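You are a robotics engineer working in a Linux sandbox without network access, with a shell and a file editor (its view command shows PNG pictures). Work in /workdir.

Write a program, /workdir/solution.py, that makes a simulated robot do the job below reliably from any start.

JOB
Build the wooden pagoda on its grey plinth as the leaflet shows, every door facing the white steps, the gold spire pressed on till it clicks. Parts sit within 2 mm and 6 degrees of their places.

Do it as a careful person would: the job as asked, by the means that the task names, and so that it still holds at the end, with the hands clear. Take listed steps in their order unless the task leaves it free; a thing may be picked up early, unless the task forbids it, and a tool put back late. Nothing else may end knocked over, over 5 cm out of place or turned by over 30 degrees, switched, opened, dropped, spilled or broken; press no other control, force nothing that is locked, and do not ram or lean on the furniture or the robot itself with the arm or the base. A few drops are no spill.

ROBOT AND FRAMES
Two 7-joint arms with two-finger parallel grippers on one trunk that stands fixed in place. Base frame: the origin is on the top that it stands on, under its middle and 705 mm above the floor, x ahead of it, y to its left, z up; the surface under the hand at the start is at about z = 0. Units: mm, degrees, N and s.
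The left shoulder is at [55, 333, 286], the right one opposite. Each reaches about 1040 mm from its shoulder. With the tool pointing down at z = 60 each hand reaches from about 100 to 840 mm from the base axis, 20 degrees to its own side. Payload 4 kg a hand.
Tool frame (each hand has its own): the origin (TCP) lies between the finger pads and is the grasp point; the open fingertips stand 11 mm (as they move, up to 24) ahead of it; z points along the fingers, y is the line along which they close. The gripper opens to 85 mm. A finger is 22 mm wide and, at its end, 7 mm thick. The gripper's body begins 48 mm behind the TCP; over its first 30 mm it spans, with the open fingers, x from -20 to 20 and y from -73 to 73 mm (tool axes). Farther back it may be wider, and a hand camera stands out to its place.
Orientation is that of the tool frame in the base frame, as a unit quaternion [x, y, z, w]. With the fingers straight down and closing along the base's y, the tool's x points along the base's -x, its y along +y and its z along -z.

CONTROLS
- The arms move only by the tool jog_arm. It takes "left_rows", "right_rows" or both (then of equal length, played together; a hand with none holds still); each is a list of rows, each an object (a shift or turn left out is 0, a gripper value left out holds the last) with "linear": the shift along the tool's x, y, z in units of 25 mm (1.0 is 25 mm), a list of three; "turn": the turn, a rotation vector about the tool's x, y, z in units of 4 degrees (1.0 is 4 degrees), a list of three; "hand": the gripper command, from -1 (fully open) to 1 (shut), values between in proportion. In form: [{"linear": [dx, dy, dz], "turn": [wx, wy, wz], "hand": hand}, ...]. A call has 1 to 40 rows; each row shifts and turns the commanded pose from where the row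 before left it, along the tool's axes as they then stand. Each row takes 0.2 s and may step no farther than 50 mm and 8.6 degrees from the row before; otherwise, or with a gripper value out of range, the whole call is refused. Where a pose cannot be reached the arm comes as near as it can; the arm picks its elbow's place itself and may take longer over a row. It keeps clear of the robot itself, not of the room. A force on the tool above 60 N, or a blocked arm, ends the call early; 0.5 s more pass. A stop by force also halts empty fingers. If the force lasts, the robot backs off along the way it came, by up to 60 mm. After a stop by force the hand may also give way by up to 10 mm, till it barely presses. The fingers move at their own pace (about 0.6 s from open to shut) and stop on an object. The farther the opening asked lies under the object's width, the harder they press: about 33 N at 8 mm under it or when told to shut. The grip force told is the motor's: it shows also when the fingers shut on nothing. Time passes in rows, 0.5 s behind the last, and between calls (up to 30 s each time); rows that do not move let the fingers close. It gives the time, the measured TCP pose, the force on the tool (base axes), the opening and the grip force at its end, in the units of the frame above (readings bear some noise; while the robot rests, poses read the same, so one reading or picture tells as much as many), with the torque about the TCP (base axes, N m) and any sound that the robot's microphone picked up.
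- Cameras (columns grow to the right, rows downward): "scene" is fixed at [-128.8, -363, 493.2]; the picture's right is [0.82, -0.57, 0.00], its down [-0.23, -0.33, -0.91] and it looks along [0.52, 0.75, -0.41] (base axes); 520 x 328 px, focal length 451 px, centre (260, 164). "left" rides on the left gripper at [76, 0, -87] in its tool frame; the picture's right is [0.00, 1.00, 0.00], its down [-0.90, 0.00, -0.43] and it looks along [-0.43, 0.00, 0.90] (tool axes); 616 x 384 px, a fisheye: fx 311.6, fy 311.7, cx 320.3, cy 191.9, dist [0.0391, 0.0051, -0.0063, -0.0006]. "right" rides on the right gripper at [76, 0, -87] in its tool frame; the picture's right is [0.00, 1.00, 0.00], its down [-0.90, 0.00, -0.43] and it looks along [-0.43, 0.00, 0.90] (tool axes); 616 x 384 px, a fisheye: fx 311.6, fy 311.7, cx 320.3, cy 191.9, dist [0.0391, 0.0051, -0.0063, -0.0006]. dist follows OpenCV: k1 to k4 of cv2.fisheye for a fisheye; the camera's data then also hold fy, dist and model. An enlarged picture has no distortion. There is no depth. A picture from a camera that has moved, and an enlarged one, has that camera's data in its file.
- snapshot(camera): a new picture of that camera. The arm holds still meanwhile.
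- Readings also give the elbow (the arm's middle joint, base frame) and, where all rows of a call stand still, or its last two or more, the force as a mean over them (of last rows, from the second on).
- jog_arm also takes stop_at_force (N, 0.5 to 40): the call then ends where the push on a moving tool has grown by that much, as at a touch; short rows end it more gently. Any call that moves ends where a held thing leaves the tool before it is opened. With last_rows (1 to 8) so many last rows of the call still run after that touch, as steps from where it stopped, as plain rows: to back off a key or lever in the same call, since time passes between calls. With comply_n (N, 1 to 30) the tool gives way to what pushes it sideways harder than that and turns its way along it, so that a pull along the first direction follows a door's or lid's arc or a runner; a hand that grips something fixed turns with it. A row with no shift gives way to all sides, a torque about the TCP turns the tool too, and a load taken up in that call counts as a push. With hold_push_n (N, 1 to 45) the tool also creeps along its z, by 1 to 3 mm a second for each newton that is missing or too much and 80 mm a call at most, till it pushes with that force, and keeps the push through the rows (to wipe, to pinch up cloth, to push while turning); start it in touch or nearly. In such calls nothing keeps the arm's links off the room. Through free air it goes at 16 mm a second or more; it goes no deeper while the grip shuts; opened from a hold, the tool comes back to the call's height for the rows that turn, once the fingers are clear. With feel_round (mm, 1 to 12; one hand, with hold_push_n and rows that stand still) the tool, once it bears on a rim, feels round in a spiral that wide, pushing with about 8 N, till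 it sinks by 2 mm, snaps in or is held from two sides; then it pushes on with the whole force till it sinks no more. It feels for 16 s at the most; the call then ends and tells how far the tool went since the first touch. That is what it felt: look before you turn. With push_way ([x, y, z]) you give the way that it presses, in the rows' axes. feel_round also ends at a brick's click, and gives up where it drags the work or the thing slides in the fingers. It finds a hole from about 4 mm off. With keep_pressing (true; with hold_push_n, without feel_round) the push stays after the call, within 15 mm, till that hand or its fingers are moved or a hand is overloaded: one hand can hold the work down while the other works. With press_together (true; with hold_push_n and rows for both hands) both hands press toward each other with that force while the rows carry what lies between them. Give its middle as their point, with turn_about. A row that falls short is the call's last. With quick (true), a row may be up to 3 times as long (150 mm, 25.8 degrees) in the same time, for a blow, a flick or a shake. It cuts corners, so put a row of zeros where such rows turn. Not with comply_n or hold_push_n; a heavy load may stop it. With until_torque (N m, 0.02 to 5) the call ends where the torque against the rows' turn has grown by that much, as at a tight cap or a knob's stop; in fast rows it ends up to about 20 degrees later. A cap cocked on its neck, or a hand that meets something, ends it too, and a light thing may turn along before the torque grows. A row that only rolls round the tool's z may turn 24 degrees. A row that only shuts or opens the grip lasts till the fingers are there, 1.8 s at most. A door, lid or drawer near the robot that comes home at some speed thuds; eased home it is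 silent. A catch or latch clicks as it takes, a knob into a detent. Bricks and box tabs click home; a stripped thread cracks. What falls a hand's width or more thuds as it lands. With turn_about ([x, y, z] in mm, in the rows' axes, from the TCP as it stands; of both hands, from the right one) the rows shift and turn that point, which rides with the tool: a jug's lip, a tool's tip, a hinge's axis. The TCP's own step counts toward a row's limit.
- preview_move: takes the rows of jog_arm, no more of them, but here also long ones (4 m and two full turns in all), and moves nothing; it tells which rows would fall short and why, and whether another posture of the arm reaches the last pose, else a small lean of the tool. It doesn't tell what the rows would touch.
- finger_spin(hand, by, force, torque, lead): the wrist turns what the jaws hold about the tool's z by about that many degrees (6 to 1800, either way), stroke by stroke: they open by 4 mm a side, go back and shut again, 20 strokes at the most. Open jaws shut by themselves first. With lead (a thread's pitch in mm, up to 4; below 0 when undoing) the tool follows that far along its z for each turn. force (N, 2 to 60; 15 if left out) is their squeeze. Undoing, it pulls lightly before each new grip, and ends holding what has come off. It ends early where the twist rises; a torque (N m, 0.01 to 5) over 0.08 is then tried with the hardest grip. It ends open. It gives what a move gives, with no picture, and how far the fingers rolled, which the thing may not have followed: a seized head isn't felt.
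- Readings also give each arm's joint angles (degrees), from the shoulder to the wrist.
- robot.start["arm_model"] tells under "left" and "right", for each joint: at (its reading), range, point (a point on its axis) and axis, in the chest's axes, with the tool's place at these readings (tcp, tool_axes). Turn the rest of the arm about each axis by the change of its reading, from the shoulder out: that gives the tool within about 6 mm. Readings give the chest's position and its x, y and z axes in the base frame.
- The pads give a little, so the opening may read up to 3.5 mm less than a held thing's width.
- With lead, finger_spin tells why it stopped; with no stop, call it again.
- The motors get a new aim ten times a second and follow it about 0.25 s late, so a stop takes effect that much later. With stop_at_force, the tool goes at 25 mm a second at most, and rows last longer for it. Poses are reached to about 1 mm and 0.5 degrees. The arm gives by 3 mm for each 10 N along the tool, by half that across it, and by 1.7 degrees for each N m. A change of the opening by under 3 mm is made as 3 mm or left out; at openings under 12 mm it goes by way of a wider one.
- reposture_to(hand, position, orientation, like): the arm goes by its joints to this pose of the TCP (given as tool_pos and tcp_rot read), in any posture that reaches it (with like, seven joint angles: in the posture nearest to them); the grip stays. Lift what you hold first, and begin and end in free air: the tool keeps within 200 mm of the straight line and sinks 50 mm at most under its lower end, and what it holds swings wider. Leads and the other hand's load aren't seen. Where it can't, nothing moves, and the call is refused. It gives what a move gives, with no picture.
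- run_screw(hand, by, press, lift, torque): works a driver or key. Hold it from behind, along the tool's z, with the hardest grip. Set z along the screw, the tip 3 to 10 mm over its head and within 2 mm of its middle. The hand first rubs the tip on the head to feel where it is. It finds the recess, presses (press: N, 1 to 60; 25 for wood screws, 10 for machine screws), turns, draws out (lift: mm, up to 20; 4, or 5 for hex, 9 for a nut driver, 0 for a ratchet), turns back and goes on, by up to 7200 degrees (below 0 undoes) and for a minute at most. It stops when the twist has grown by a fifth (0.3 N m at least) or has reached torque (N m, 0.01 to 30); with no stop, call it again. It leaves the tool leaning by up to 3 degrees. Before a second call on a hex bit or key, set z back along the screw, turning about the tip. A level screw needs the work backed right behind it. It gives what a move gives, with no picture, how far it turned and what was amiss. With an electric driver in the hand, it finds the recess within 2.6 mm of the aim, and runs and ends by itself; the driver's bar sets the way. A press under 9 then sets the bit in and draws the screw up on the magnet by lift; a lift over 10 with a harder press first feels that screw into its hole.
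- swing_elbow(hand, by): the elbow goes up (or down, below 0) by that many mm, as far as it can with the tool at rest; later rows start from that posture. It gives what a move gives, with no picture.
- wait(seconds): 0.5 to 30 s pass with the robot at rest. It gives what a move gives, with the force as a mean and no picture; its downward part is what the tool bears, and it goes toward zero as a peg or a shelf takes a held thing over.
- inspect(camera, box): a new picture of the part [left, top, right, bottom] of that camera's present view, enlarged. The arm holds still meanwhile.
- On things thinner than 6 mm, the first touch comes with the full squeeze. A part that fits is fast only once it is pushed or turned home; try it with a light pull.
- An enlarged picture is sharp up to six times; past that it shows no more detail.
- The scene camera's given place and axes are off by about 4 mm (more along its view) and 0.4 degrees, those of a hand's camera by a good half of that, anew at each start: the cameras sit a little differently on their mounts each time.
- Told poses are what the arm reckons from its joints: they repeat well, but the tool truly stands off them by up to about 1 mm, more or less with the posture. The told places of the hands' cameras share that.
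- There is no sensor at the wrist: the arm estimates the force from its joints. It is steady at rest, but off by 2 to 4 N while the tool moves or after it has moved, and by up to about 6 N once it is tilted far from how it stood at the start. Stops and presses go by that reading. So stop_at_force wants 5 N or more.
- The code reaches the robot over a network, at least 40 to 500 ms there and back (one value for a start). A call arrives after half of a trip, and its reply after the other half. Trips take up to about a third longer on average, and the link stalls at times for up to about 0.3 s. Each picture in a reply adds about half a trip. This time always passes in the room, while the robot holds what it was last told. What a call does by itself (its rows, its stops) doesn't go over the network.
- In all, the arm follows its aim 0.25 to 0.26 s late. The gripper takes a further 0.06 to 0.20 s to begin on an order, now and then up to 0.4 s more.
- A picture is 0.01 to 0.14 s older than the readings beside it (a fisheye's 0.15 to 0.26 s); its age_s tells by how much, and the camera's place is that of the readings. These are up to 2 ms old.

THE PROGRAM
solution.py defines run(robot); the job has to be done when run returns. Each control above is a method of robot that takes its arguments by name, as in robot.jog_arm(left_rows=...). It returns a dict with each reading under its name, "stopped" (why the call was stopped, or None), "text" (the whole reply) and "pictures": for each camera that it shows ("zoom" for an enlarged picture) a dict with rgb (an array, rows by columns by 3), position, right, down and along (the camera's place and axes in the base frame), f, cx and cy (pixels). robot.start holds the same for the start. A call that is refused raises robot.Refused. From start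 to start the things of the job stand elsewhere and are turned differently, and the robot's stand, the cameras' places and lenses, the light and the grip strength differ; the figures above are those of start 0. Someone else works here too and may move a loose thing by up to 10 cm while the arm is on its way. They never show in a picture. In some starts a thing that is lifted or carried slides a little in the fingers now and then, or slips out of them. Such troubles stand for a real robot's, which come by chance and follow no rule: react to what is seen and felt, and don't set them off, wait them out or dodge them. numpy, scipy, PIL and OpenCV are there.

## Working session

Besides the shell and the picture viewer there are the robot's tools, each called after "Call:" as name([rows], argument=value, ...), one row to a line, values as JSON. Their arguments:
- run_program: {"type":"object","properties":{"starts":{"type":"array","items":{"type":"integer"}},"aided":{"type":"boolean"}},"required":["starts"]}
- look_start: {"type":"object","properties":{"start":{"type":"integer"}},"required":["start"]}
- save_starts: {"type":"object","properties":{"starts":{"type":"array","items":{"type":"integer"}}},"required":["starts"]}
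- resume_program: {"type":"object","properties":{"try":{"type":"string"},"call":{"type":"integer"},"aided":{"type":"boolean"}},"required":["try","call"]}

Start 0 reads:
clock: 0.0
left_tool_pos: [206.8, 780.9, 271.2]
left_tcp_rot: [-0.001, 1.0, -0.001, 0.0]
left_ft_force: [0.0, 0.0, 0.0]
left_wrist_torque: [0.0, 0.0, 0.0]
left_gripper_width: 85.3
left_gripper_force: 0.1
left_joint angles: [-59.1, 24.7, 20.0, 82.6, -8.6, 74.3, -100.3]
left_elbow: [146.1, 485.1, 667.0]
right_tool_pos: [376.1, 1.1, 290.4]
right_tcp_rot: [0.0, 1.0, -0.001, 0.0]
right_ft_force: [0.0, 0.0, 0.0]
right_wrist_torque: [0.0, 0.0, 0.0]
right_gripper_width: 85.3
right_gripper_force: 0.0
right_joint angles: [43.8, 21.5, -3.5, 82.8, 1.4, 75.8, 132.6]
right_elbow: [174.9, -227.0, 676.9]
chest position: [-0.1, 0.1, 285.8]
chest axes: [[1.0, -0.0002, 0.0], [0.0002, 1.0, 0.0], [0.0, 0.0, 1.0]]
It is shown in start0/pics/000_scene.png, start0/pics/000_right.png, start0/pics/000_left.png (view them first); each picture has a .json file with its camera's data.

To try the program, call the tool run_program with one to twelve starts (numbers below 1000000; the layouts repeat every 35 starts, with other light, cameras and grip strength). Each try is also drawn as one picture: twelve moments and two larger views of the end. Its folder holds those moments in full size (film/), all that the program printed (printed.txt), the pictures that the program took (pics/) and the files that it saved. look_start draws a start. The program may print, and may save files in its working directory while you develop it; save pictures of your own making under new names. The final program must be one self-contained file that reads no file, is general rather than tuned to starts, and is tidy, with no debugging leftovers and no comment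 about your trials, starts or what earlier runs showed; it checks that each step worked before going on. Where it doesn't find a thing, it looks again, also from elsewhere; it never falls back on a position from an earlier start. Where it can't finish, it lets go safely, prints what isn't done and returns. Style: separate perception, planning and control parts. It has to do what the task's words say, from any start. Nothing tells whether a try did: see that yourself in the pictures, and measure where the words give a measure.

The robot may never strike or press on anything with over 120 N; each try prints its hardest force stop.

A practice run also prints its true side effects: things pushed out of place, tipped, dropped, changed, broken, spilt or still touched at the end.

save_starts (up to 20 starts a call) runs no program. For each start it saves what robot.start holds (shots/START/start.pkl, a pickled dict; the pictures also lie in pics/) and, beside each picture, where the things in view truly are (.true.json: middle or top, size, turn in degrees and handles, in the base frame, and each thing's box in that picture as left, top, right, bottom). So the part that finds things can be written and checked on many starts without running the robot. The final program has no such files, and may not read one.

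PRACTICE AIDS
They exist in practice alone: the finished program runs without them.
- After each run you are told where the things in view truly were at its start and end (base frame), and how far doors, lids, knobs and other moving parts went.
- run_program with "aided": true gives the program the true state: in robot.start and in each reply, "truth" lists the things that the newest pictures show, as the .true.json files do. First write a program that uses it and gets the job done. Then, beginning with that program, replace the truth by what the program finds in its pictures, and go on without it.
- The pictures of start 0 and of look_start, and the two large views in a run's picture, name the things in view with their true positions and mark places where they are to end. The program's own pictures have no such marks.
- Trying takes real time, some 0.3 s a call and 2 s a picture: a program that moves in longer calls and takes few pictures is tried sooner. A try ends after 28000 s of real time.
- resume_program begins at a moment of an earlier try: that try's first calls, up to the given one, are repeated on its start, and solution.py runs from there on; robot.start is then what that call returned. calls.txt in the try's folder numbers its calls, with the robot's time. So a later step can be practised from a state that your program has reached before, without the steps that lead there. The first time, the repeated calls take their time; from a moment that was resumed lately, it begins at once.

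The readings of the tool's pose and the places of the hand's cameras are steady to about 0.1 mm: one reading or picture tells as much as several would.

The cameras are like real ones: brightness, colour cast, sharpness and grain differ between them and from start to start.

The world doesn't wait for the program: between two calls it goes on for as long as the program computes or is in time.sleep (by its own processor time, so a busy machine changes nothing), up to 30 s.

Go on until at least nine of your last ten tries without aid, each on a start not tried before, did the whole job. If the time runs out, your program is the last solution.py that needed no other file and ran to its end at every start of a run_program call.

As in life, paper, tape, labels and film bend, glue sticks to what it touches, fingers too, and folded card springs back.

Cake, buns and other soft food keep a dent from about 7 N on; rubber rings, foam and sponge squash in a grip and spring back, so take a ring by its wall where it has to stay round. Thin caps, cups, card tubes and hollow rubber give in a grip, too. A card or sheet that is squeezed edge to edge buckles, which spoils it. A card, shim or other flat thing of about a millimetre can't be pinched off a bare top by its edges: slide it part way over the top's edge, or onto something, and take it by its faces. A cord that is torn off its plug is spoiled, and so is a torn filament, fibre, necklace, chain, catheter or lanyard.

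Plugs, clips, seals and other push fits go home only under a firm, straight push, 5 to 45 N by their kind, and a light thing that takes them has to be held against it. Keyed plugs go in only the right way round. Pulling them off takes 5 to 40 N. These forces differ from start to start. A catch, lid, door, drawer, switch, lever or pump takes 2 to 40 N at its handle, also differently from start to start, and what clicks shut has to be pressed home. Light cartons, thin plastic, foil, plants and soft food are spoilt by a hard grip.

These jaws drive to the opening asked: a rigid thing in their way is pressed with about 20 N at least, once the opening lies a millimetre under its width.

```bash
cd /workdir; ls -laR . | head -50; cat start0/pics/*.json; nproc; free -g; python3 -c "import cv2, scipy, numpy; print(cv2.__version__, scipy.__version__, numpy.__version__)"; pip list 2>/dev/null
```

```text
.:
total 16
drwxr-xr-x  4 agent agent 4096 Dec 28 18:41 .
drwxr-xr-x 22 root  root  4096 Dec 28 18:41 ..
drwxr-xr-x  2 agent agent 4096 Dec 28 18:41 pics
drwxr-xr-x  3 agent agent 4096 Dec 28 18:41 start0

./pics:
total 8
drwxr-xr-x 2 agent agent 4096 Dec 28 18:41 .
drwxr-xr-x 4 agent agent 4096 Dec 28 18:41 ..

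./start0:
total 12
drwxr-xr-x 3 agent agent 4096 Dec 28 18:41 .
drwxr-xr-x 4 agent agent 4096 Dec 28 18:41 ..
drwxr-xr-x 2 agent agent 4096 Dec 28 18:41 pics

./start0/pics:
total 840
drwxr-xr-x 2 agent agent   4096 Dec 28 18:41 .
drwxr-xr-x 3 agent agent   4096 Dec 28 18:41 ..
-rw-r--r-- 1 agent agent    268 Jan  1  1970 000_left.json
-rw-r--r-- 1 agent agent 285481 Jan  1  1970 000_left.png
-rw-r--r-- 1 agent agent    267 Jan  1  1970 000_right.json
-rw-r--r-- 1 agent agent 304391 Jan  1  1970 000_right.png
-rw-r--r-- 1 agent agent    197 Jan  1  1970 000_scene.json
-rw-r--r-- 1 agent agent 242652 Jan  1  1970 000_scene.png
{"position": [131.1, 781.5, 357.9], "right": [-0.002, 1.0, -0.0003], "down": [0.9025, 0.002, 0.4307], "along": [0.4307, 0.0006, -0.9025], "f": 311.6, "cx": 320.3, "cy": 191.9, "fy": 311.7, "dist": [0.0391, 0.0051, -0.0063, -0.0006], "model": "fisheye", "age_s": 0.238}{"position": [300.3, 0.7, 376.7], "right": [-0.0003, 1.0, 0.0002], "down": [0.9028, 0.0003, 0.4302], "along": [0.4302, 0.0002, -0.9028], "f": 311.6, "cx": 320.3, "cy": 191.9, "fy": 311.7, "dist": [0.0391, 0.0051, -0.0063, -0.0006], "model": "fisheye", "age_s": 0.155}{"position": [-128.8, -363.0, 493.2], "right": [0.8213, -0.5704, 0.0], "down": [-0.2326, -0.3349, -0.9131], "along": [0.5209, 0.7499, -0.4078], "f": 450.6, "cx": 260.0, "cy": 164.0, "age_s": 0.089}2
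               total        used        free      shared  buff/cache   available
Mem:               3           0           3           0           0           3
Swap:              0           0           0
4.12.0 1.16.1 2.3.5
```

View /workdir/start0/pics/000_scene.png

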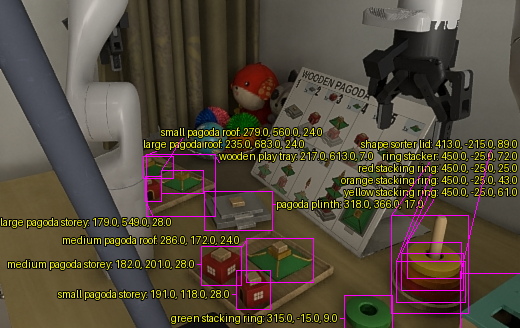

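View /workdir/start0/pics/000_right.png

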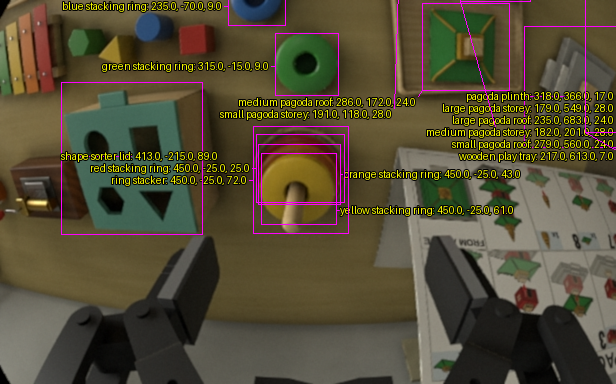

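View /workdir/start0/pics/000_left.png

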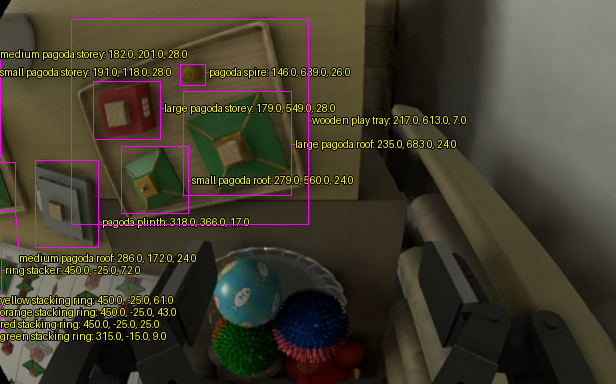

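Call:
save_starts(starts=[0,1,2,3,4,5,6,7,8,9,10,11,12,13,14,15,16,17,18,19])

```text
shots/0: start.pkl, pics/000_scene.true.json, pics/000_right.true.json, pics/000_left.true.json
shots/1: start.pkl, pics/000_scene.true.json, pics/000_right.true.json, pics/000_left.true.json
shots/2: start.pkl, pics/000_scene.true.json, pics/000_right.true.json, pics/000_left.true.json
shots/3: start.pkl, pics/000_scene.true.json, pics/000_right.true.json, pics/000_left.true.json
shots/4: start.pkl, pics/000_scene.true.json, pics/000_right.true.json, pics/000_left.true.json
shots/5: start.pkl, pics/000_scene.true.json, pics/000_right.true.json, pics/000_left.true.json
shots/6: start.pkl, pics/000_scene.true.json, pics/000_right.true.json, pics/000_left.true.json
shots/7: start.pkl, pics/000_scene.true.json, pics/000_right.true.json, pics/000_left.true.json
shots/8: start.pkl, pics/000_scene.true.json, pics/000_right.true.json, pics/000_left.true.json
shots/9: start.pkl, pics/000_scene.true.json, pics/000_right.true.json, pics/000_left.true.json
shots/10: start.pkl, pics/000_scene.true.json, pics/000_right.true.json, pics/000_left.true.json
shots/11: start.pkl, pics/000_scene.true.json, pics/000_right.true.json, pics/000_left.true.json
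shots/12: start.pkl, pics/000_scene.true.json, pics/000_right.true.json, pics/000_left.true.json
shots/13: start.pkl, pics/000_scene.true.json, pics/000_right.true.json, pics/000_left.true.json
shots/14: start.pkl, pics/000_scene.true.json, pics/000_right.true.json, pics/000_left.true.json
shots/15: start.pkl, pics/000_scene.true.json, pics/000_right.true.json, pics/000_left.true.json
shots/16: start.pkl, pics/000_scene.true.json, pics/000_right.true.json, pics/000_left.true.json
shots/17: start.pkl, pics/000_scene.true.json, pics/000_right.true.json, pics/000_left.true.json
shots/18: start.pkl, pics/000_scene.true.json, pics/000_right.true.json, pics/000_left.true.json
shots/19: start.pkl, pics/000_scene.true.json, pics/000_right.true.json, pics/000_left.true.json
```

Call:
look_start(start=1)

```text
clock: 0.0
left_tool_pos: [483.4, 248.4, 272.9]
left_tcp_rot: [0.0, 1.0, 0.001, 0.0]
left_ft_force: [0.0, 0.0, 0.0]
left_wrist_torque: [0.0, 0.0, 0.0]
left_gripper_width: 85.3
left_gripper_force: 0.0
left_joint angles: [-21.5, 25.6, -48.3, 89.3, 19.7, 73.9, 150.5]
left_elbow: [223.0, 402.2, 667.0]
right_tool_pos: [444.4, -117.4, 304.8]
right_tcp_rot: [0.0, 1.0, 0.0, 0.0]
right_ft_force: [0.0, 0.0, 0.0]
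right_wrist_torque: [0.0, 0.0, 0.0]
right_gripper_width: 85.3
right_gripper_force: 0.1
right_joint angles: [5.1, 22.1, -34.8, 83.7, 12.6, 78.3, 139.5]
right_elbow: [215.0, -323.0, 676.7]
chest position: [0.0, -0.1, 285.7]
chest axes: [[1.0, 0.0, 0.0], [0.0, 1.0, 0.0], [0.0, 0.0, 1.0]]
head pan, tilt: [0.0, 68.8]
pictures: runs/002_start1/pics/000_scene.png, runs/002_start1/pics/000_right.png, runs/002_start1/pics/000_left.png
```

```bash
cd /workdir; ls -R shots/0 runs; for c in scene right left; do echo; echo $c; cat shots/0/pics/000_$c.true.json; done; python3 -c "
import pickle
s=pickle.load(open('shots/0/start.pkl','rb'))
for k,v in s.items():
    if k=='pictures':
        for c,p in v.items(): print(c,{a:(b.shape if hasattr(b,'shape') and b.size>10 else b) for a,b in p.items()})
    else: print(k,repr(v))
"
```

```text
runs:
002_start1

runs/002_start1:
pics

runs/002_start1/pics:
000_left.json
000_left.png
000_right.json
000_right.png
000_scene.json
000_scene.png

shots/0:
pics
start.pkl

shots/0/pics:
000_left.json
000_left.png
000_left.true.json
000_right.json
000_right.png
000_right.true.json
000_scene.json
000_scene.png
000_scene.true.json

scene
{"time_s": 0.0, "things": [{"name": "pagoda plinth", "centre": [318.0, 366.0, 17.0], "size": [120.0, 129.0, 34.0], "yaw": -15.0, "tilt": 0, "foot_top_z": [0.0, 34.0], "box": [204, 191, 272, 230]}, {"name": "large pagoda storey", "centre": [179.0, 549.0, 28.0], "size": [56.0, 56.0, 44.0], "yaw": 2.0, "tilt": 0, "foot_top_z": [6.0, 50.0], "box": [145, 176, 161, 201]}, {"name": "large pagoda roof", "centre": [235.0, 683.0, 24.0], "size": [100.0, 100.0, 36.0], "yaw": -72.0, "tilt": 0, "foot_top_z": [6.0, 42.0], "box": [143, 156, 173, 178]}, {"name": "medium pagoda storey", "centre": [182.0, 201.0, 28.0], "size": [48.0, 48.0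, 44.0], "yaw": -166.0, "tilt": 0, "foot_top_z": [6.0, 50.0], "box": [201, 246, 241, 285]}, {"name": "medium pagoda roof", "centre": [286.0, 172.0, 24.0], "size": [86.0, 86.0, 36.0], "yaw": -87.0, "tilt": 0, "foot_top_z": [6.0, 42.0], "box": [246, 238, 313, 282]}, {"name": "small pagoda storey", "centre": [191.0, 118.0, 28.0], "size": [40.0, 40.0, 44.0], "yaw": -98.0, "tilt": 0, "foot_top_z": [6.0, 50.0], "box": [236, 270, 270, 309]}, {"name": "small pagoda roof", "centre": [279.0, 560.0, 24.0], "size": [72.0, 72.0, 36.0], "yaw": -70.0, "tilt": 0, "foot_top_z": [6.0, 42.0], "box": [161, 170, 203, 193]}, {"name": "pagoda spire", "centre": [146.0, 639.0, 26.0], "size": [20.0, 20.0, 40.0], "yaw": -78.0, "tilt": 0, "foot_top_z": [6.0, 46.0]}, {"name": "yellow stacking ring", "centre": [450.0, -25.0, 61.0], "size": [84.0, 84.0, 18.0], "yaw": -90.0, "tilt": 0, "foot_top_z": [52.0, 70.0], "box": [407, 242, 461, 278]}, {"name": "orange stacking ring", "centre": [450.0, -25.0, 43.0], "size": [96.0, 96.0, 18.0], "yaw": -90.0, "tilt": 0, "foot_top_z": [34.0, 52.0], "box": [401, 253, 463, 290]}, {"name": "red stacking ring", "centre": [450.0, -25.0, 25.0], "size": [108.0, 108.0, 18.0], "yaw": -90.0, "tilt": 0, "foot_top_z": [16.0, 34.0], "box": [396, 261, 465, 302]}, {"name": "ring stacker", "centre": [450.0, -25.0, 72.0], "size": [120.0, 120.0, 143.0], "yaw": -90.0, "tilt": 0, "foot_top_z": [0.0, 143.0], "box": [391, 215, 468, 313]}, {"name": "green stacking ring", "centre": [315.0, -15.0, 9.0], "size": [72.0, 72.0, 18.0], "yaw": -90.0, "tilt": 0, "foot_top_z": [0.0, 18.0], "box": [344, 295, 392, 328]}, {"name": "shape sorter lid", "centre": [413.0, -215.0, 89.0], "moves": "turns", "axis": [0.0, 1.0, 0.0], "pivot": [492.0, -215.0, 86.0], "now": -0.0, "shut_open": [0.0, 115.0], "box":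 [460, 273, 520, 328]}, {"name": "wooden play tray", "centre": [217.0, 613.0, 7.0], "size": [270.0, 200.0, 14.0], "yaw": -78.0, "tilt": 0, "foot_top_z": [0.0, 14.0], "box": [146, 154, 215, 216]}, {"name": "blue stacking ring", "centre": [235.0, -70.0, 9.0], "size": [60.0, 60.0, 18.0], "yaw": -90.0, "tilt": 0, "foot_top_z": [0.0, 18.0]}]}
right
{"time_s": 0.0, "things": [{"name": "pagoda plinth", "centre": [318.0, 366.0, 17.0], "size": [120.0, 129.0, 34.0], "yaw": -15.0, "tilt": 0, "foot_top_z": [0.0, 34.0], "box": [524, 26, 625, 147]}, {"name": "large pagoda storey", "centre": [179.0, 549.0, 28.0], "size": [56.0, 56.0, 44.0], "yaw": 2.0, "tilt": 0, "foot_top_z": [6.0, 50.0], "box": [627, -10, 672, 55]}, {"name": "large pagoda roof", "centre": [235.0, 683.0, 24.0], "size": [100.0, 100.0, 36.0], "yaw": -72.0, "tilt": 0, "foot_top_z": [6.0, 42.0], "box": [658, 43, 683, 108]}, {"name": "medium pagoda storey", "centre": [182.0, 201.0, 28.0], "size": [48.0, 48.0, 44.0], "yaw": -166.0, "tilt": 0, "foot_top_z": [6.0, 50.0], "box": [460, -70, 530, 1]}, {"name": "medium pagoda roof", "centre": [286.0, 172.0, 24.0], "size": [86.0, 86.0, 36.0], "yaw": -87.0, "tilt": 0, "foot_top_z": [6.0, 42.0], "box": [422, 3, 509, 90]}, {"name": "small pagoda storey", "centre": [191.0, 118.0, 28.0], "size": [40.0, 40.0, 44.0], "yaw": -98.0, "tilt": 0, "foot_top_z": [6.0, 50.0], "box": [398, -66, 460, -12]}, {"name": "small pagoda roof", "centre": [279.0, 560.0, 24.0], "size": [72.0, 72.0, 36.0], "yaw": -70.0, "tilt": 0, "foot_top_z": [6.0, 42.0], "box": [627, 47, 672, 119]}, {"name": "pagoda spire", "centre": [146.0, 639.0, 26.0], "size": [20.0, 20.0, 40.0], "yaw": -78.0, "tilt": 0, "foot_top_z": [6.0, 46.0]}, {"name": "yellow stacking ring", "centre": [450.0, -25.0, 61.0], "size": [84.0, 84.0, 18.0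], "yaw": -90.0, "tilt": 0, "foot_top_z": [52.0, 70.0], "box": [261, 153, 336, 224]}, {"name": "orange stacking ring", "centre": [450.0, -25.0, 43.0], "size": [96.0, 96.0, 18.0], "yaw": -90.0, "tilt": 0, "foot_top_z": [34.0, 52.0], "box": [258, 144, 340, 204]}, {"name": "red stacking ring", "centre": [450.0, -25.0, 25.0], "size": [108.0, 108.0, 18.0], "yaw": -90.0, "tilt": 0, "foot_top_z": [16.0, 34.0], "box": [256, 134, 344, 202]}, {"name": "ring stacker", "centre": [450.0, -25.0, 72.0], "size": [120.0, 120.0, 143.0], "yaw": -90.0, "tilt": 0, "foot_top_z": [0.0, 143.0], "box": [253, 126, 348, 233]}, {"name": "green stacking ring", "centre": [315.0, -15.0, 9.0], "size": [72.0, 72.0, 18.0], "yaw": -90.0, "tilt": 0, "foot_top_z": [0.0, 18.0], "box": [275, 33, 338, 95]}, {"name": "shape sorter lid", "centre": [413.0, -215.0, 89.0], "moves": "turns", "axis": [0.0, 1.0, 0.0], "pivot": [492.0, -215.0, 86.0], "now": -0.0, "shut_open": [0.0, 115.0], "box": [61, 82, 202, 234]}, {"name": "wooden play tray", "centre": [217.0, 613.0, 7.0], "size": [270.0, 200.0, 14.0], "yaw": -78.0, "tilt": 0, "foot_top_z": [0.0, 14.0], "box": [585, -39, 686, 132]}, {"name": "blue stacking ring", "centre": [235.0, -70.0, 9.0], "size": [60.0, 60.0, 18.0], "yaw": -90.0, "tilt": 0, "foot_top_z": [0.0, 18.0], "box": [228, -30, 285, 25]}]}
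left
{"time_s": 0.0, "things": [{"name": "pagoda plinth", "centre": [318.0, 366.0, 17.0], "size": [120.0, 129.0, 34.0], "yaw": -15.0, "tilt": 0, "foot_top_z": [0.0, 34.0], "box": [35, 160, 98, 247]}, {"name": "large pagoda storey", "centre": [179.0, 549.0, 28.0], "size": [56.0, 56.0, 44.0], "yaw": 2.0, "tilt": 0, "foot_top_z": [6.0, 50.0], "box": [93, 81, 160, 139]}, {"name": "large pagoda roof", "centre": [235.0, 683.0, 24.0], "size": [100.0, 100.0, 36.0], "yaw": -72.0, "tilt": 0, "foot_top_z": [6.0, 42.0], "box": [183, 91, 291, 195]}, {"name": "medium pagoda storey", "centre": [182.0, 201.0, 28.0], "size": [48.0, 48.0, 44.0], "yaw": -166.0, "tilt": 0, "foot_top_z": [6.0, 50.0], "box": [-38, 112, 0, 157]}, {"name": "medium pagoda roof", "centre": [286.0, 172.0, 24.0], "size": [86.0, 86.0, 36.0], "yaw": -87.0, "tilt": 0, "foot_top_z": [6.0, 42.0], "box": [-26, 162, 15, 211]}, {"name": "small pagoda storey", "centre": [191.0, 118.0, 28.0], "size": [40.0, 40.0, 44.0], "yaw": -98.0, "tilt": 0, "foot_top_z": [6.0, 50.0], "box": [-48, 128, -26, 160]}, {"name": "small pagoda roof", "centre": [279.0, 560.0, 24.0], "size": [72.0, 72.0, 36.0], "yaw": -70.0, "tilt": 0, "foot_top_z": [6.0, 42.0], "box": [121, 146, 188, 213]}, {"name": "pagoda spire", "centre": [146.0, 639.0, 26.0], "size": [20.0, 20.0, 40.0], "yaw": -78.0, "tilt": 0, "foot_top_z": [6.0, 46.0], "box": [180, 64, 205, 85]}, {"name": "yellow stacking ring", "centre": [450.0, -25.0, 61.0], "size": [84.0, 84.0, 18.0], "yaw": -90.0, "tilt": 0, "foot_top_z": [52.0, 70.0], "box": [-46, 245, -20, 281]}, {"name": "orange stacking ring", "centre": [450.0, -25.0, 43.0], "size": [96.0, 96.0, 18.0], "yaw": -90.0, "tilt": 0, "foot_top_z": [34.0, 52.0], "box": [-43, 239, -13, 279]}, {"name": "red stacking ring", "centre": [450.0, -25.0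, 25.0], "size": [108.0, 108.0, 18.0], "yaw": -90.0, "tilt": 0, "foot_top_z": [16.0, 34.0], "box": [-39, 232, -7, 276]}, {"name": "ring stacker", "centre": [450.0, -25.0, 72.0], "size": [120.0, 120.0, 143.0], "yaw": -90.0, "tilt": 0, "foot_top_z": [0.0, 143.0], "box": [-48, 224, 1, 291]}, {"name": "green stacking ring", "centre": [315.0, -15.0, 9.0], "size": [72.0, 72.0, 18.0], "yaw": -90.0, "tilt": 0, "foot_top_z": [0.0, 18.0], "box": [-49, 184, -30, 216]}, {"name": "shape sorter lid", "centre": [413.0, -215.0, 89.0], "moves": "turns", "axis": [0.0, 1.0, 0.0], "pivot": [492.0, -215.0, 86.0], "now": -0.0, "shut_open": [0.0, 115.0]}, {"name": "wooden play tray", "centre": [217.0, 613.0, 7.0], "size": [270.0, 200.0, 14.0], "yaw": -78.0, "tilt": 0, "foot_top_z": [0.0, 14.0], "box": [71, 19, 308, 224]}, {"name": "blue stacking ring", "centre": [235.0, -70.0, 9.0], "size": [60.0, 60.0, 18.0], "yaw": -90.0, "tilt": 0, "foot_top_z": [0.0, 18.0]}]}stopped None
text 'clock: 0.0\nleft_tool_pos: [206.8, 780.9, 271.2]\nleft_tcp_rot: [-0.001, 1.0, -0.001, 0.0]\nleft_ft_force: [0.0, 0.0, 0.0]\nleft_wrist_torque: [0.0, 0.0, 0.0]\nleft_gripper_width: 85.3\nleft_gripper_force: 0.1\nleft_joint angles: [-59.1, 24.7, 20.0, 82.6, -8.6, 74.3, -100.3]\nleft_elbow: [146.1, 485.1, 667.0]\nright_tool_pos: [376.1, 1.1, 290.4]\nright_tcp_rot: [0.0, 1.0, -0.001, 0.0]\nright_ft_force: [0.0, 0.0, 0.0]\nright_wrist_torque: [0.0, 0.0, 0.0]\nright_gripper_width: 85.3\nright_gripper_force: 0.0\nright_joint angles: [43.8, 21.5, -3.5, 82.8, 1.4, 75.8, 132.6]\nright_elbow: [174.9, -227.0, 676.9]\nchest position: [-0.1, 0.1, 285.8]\nchest axes: [[1.0, -0.0002, 0.0], [0.0002, 1.0, 0.0], [0.0, 0.0, 1.0]]'
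clock 0.0
left_tool_pos [206.8, 780.9, 271.2]
left_tcp_rot [-0.001, 1.0, -0.001, 0.0]
left_ft_force [0.0, 0.0, 0.0]
left_wrist_torque [0.0, 0.0, 0.0]
left_gripper_width 85.3
left_gripper_force 0.1
left_joint angles [-59.1, 24.7, 20.0, 82.6, -8.6, 74.3, -100.3]
left_elbow [146.1, 485.1, 667.0]
right_tool_pos [376.1, 1.1, 290.4]
right_tcp_rot [0.0, 1.0, -0.001, 0.0]
right_ft_force [0.0, 0.0, 0.0]
right_wrist_torque [0.0, 0.0, 0.0]
right_gripper_width 85.3
right_gripper_force 0.0
right_joint angles [43.8, 21.5, -3.5, 82.8, 1.4, 75.8, 132.6]
right_elbow [174.9, -227.0, 676.9]
chest position [-0.1, 0.1, 285.8]
chest axes [[1.0, -0.0002, 0.0], [0.0002, 1.0, 0.0], [0.0, 0.0, 1.0]]
scene {'position': array([-128.8, -363. ,  493.2]), 'right': array([ 0.8213, -0.5704,  0.    ]), 'down': array([-0.2326, -0.3349, -0.9131]), 'along': array([ 0.5209,  0.7499, -0.4078]), 'f': 450.6, 'cx': 260.0, 'cy': 164.0, 'age_s': 0.089, 'rgb': (328, 520, 3)}
right {'position': array([300.3,   0.7, 376.7]), 'right': array([-3.e-04,  1.e+00,  2.e-04]), 'down': array([9.028e-01, 3.000e-04, 4.302e-01]), 'along': array([ 4.302e-01,  2.000e-04, -9.028e-01]), 'f': 311.6, 'cx': 320.3, 'cy': 191.9, 'fy': 311.7, 'dist': array([ 0.0391,  0.0051, -0.0063, -0.0006]), 'model': 'fisheye', 'age_s': 0.155, 'rgb': (384, 616, 3)}
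left {'position': array([131.1, 781.5, 357.9]), 'right': array([-2.e-03,  1.e+00, -3.e-04]), 'down': array([0.9025, 0.002 , 0.4307]), 'along': array([ 4.307e-01,  6.000e-04, -9.025e-01]), 'f': 311.6, 'cx': 320.3, 'cy': 191.9, 'fy': 311.7, 'dist': array([ 0.0391,  0.0051, -0.0063, -0.0006]), 'model': 'fisheye', 'age_s': 0.238, 'rgb': (384, 616, 3)}
arm_model {'left': {'at': [-59.11, 24.67, 20.01, 82.63, -8.58, 74.28, -100.29], 'range': [[-175.0, 175.0], [-126.0, 126.0], [-175.0, 175.0], [2.0, 145.0], [-175.0, 175.0], [-117.0, 117.0], [-175.0, 175.0]], 'point': [[60.0, 330.0, -128.3], [55.4, 332.8, 0.0], [95.0, 411.4, 191.2], [146.3, 485.4, 381.5], [188.1, 681.4, 323.8], [206.3, 781.6, 294.9], [206.6, 781.3, 127.5]], 'axis': [[0.0, 0.0, -1.0], [-0.8581, 0.5134, 0.0], [0.2143, 0.3582, 0.9087], [-0.966, 0.2156, 0.1429], [0.171, 0.9469, -0.2725], [-0.9841, 0.1775, -0.0008], [0.0005, -0.0017, -1.0]], 'slides': [False, False, False, False, False, False, False], 'tcp': [206.7, 781.1, -14.6], 'tool_axes': [[-1.0, -0.0012, -0.0005], [-0.0012, 1.0, -0.0017], [0.0005, -0.0017, -1.0]]}, 'right': {'at': [43.81, 21.52, -3.5, 82.82, 1.36, 75.75, 132.58], 'range': [[-175.0, 175.0], [-126.0, 126.0], [-175.0, 175.0], [2.0, 145.0], [-175.0, 175.0], [-117.0, 117.0], [-175.0, 175.0]], 'point': [[60.0, -330.0, -128.3], [63.7, -333.9, 0.0], [123.8, -285.1, 195.7], [174.9, -227.3, 391.6], [306.9, -74.3, 340.3], [376.3, 1.4, 314.1], [376.1, 1.3, 146.7]], 'axis': [[0.0, 0.0, 1.0], [-0.6923, 0.7216, 0.0], [-0.2647, -0.2539, -0.9303], [-0.7319, 0.681, 0.0224], [-0.656, -0.7132, 0.247], [-0.7361, 0.6769, -0.0005], [0.0002, 0.001, 1.0]], 'slides': [False, False, False, False, False, False, False], 'tcp': [376.1, 1.2, 4.6], 'tool_axes': [[-1.0, 0.0003, 0.0002], [0.0003, 1.0, -0.001], [-0.0002, -0.001,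 -1.0]]}}
```

Call:
save_starts(starts=[20,21,22,23,24,25,26,27,28,29,30,31,32,33,34])

```text
shots/20: start.pkl, pics/000_scene.true.json, pics/000_right.true.json, pics/000_left.true.json
shots/21: start.pkl, pics/000_scene.true.json, pics/000_right.true.json, pics/000_left.true.json
shots/22: start.pkl, pics/000_scene.true.json, pics/000_right.true.json, pics/000_left.true.json
shots/23: start.pkl, pics/000_scene.true.json, pics/000_right.true.json, pics/000_left.true.json
shots/24: start.pkl, pics/000_scene.true.json, pics/000_right.true.json, pics/000_left.true.json
shots/25: start.pkl, pics/000_scene.true.json, pics/000_right.true.json, pics/000_left.true.json
shots/26: start.pkl, pics/000_scene.true.json, pics/000_right.true.json, pics/000_left.true.json
shots/27: start.pkl, pics/000_scene.true.json, pics/000_right.true.json, pics/000_left.true.json
shots/28: start.pkl, pics/000_scene.true.json, pics/000_right.true.json, pics/000_left.true.json
shots/29: start.pkl, pics/000_scene.true.json, pics/000_right.true.json, pics/000_left.true.json
shots/30: start.pkl, pics/000_scene.true.json, pics/000_right.true.json, pics/000_left.true.json
shots/31: start.pkl, pics/000_scene.true.json, pics/000_right.true.json, pics/000_left.true.json
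shots/32: start.pkl, pics/000_scene.true.json, pics/000_right.true.json, pics/000_left.true.json
shots/33: start.pkl, pics/000_scene.true.json, pics/000_right.true.json, pics/000_left.true.json
shots/34: start.pkl, pics/000_scene.true.json, pics/000_right.true.json, pics/000_left.true.json
```

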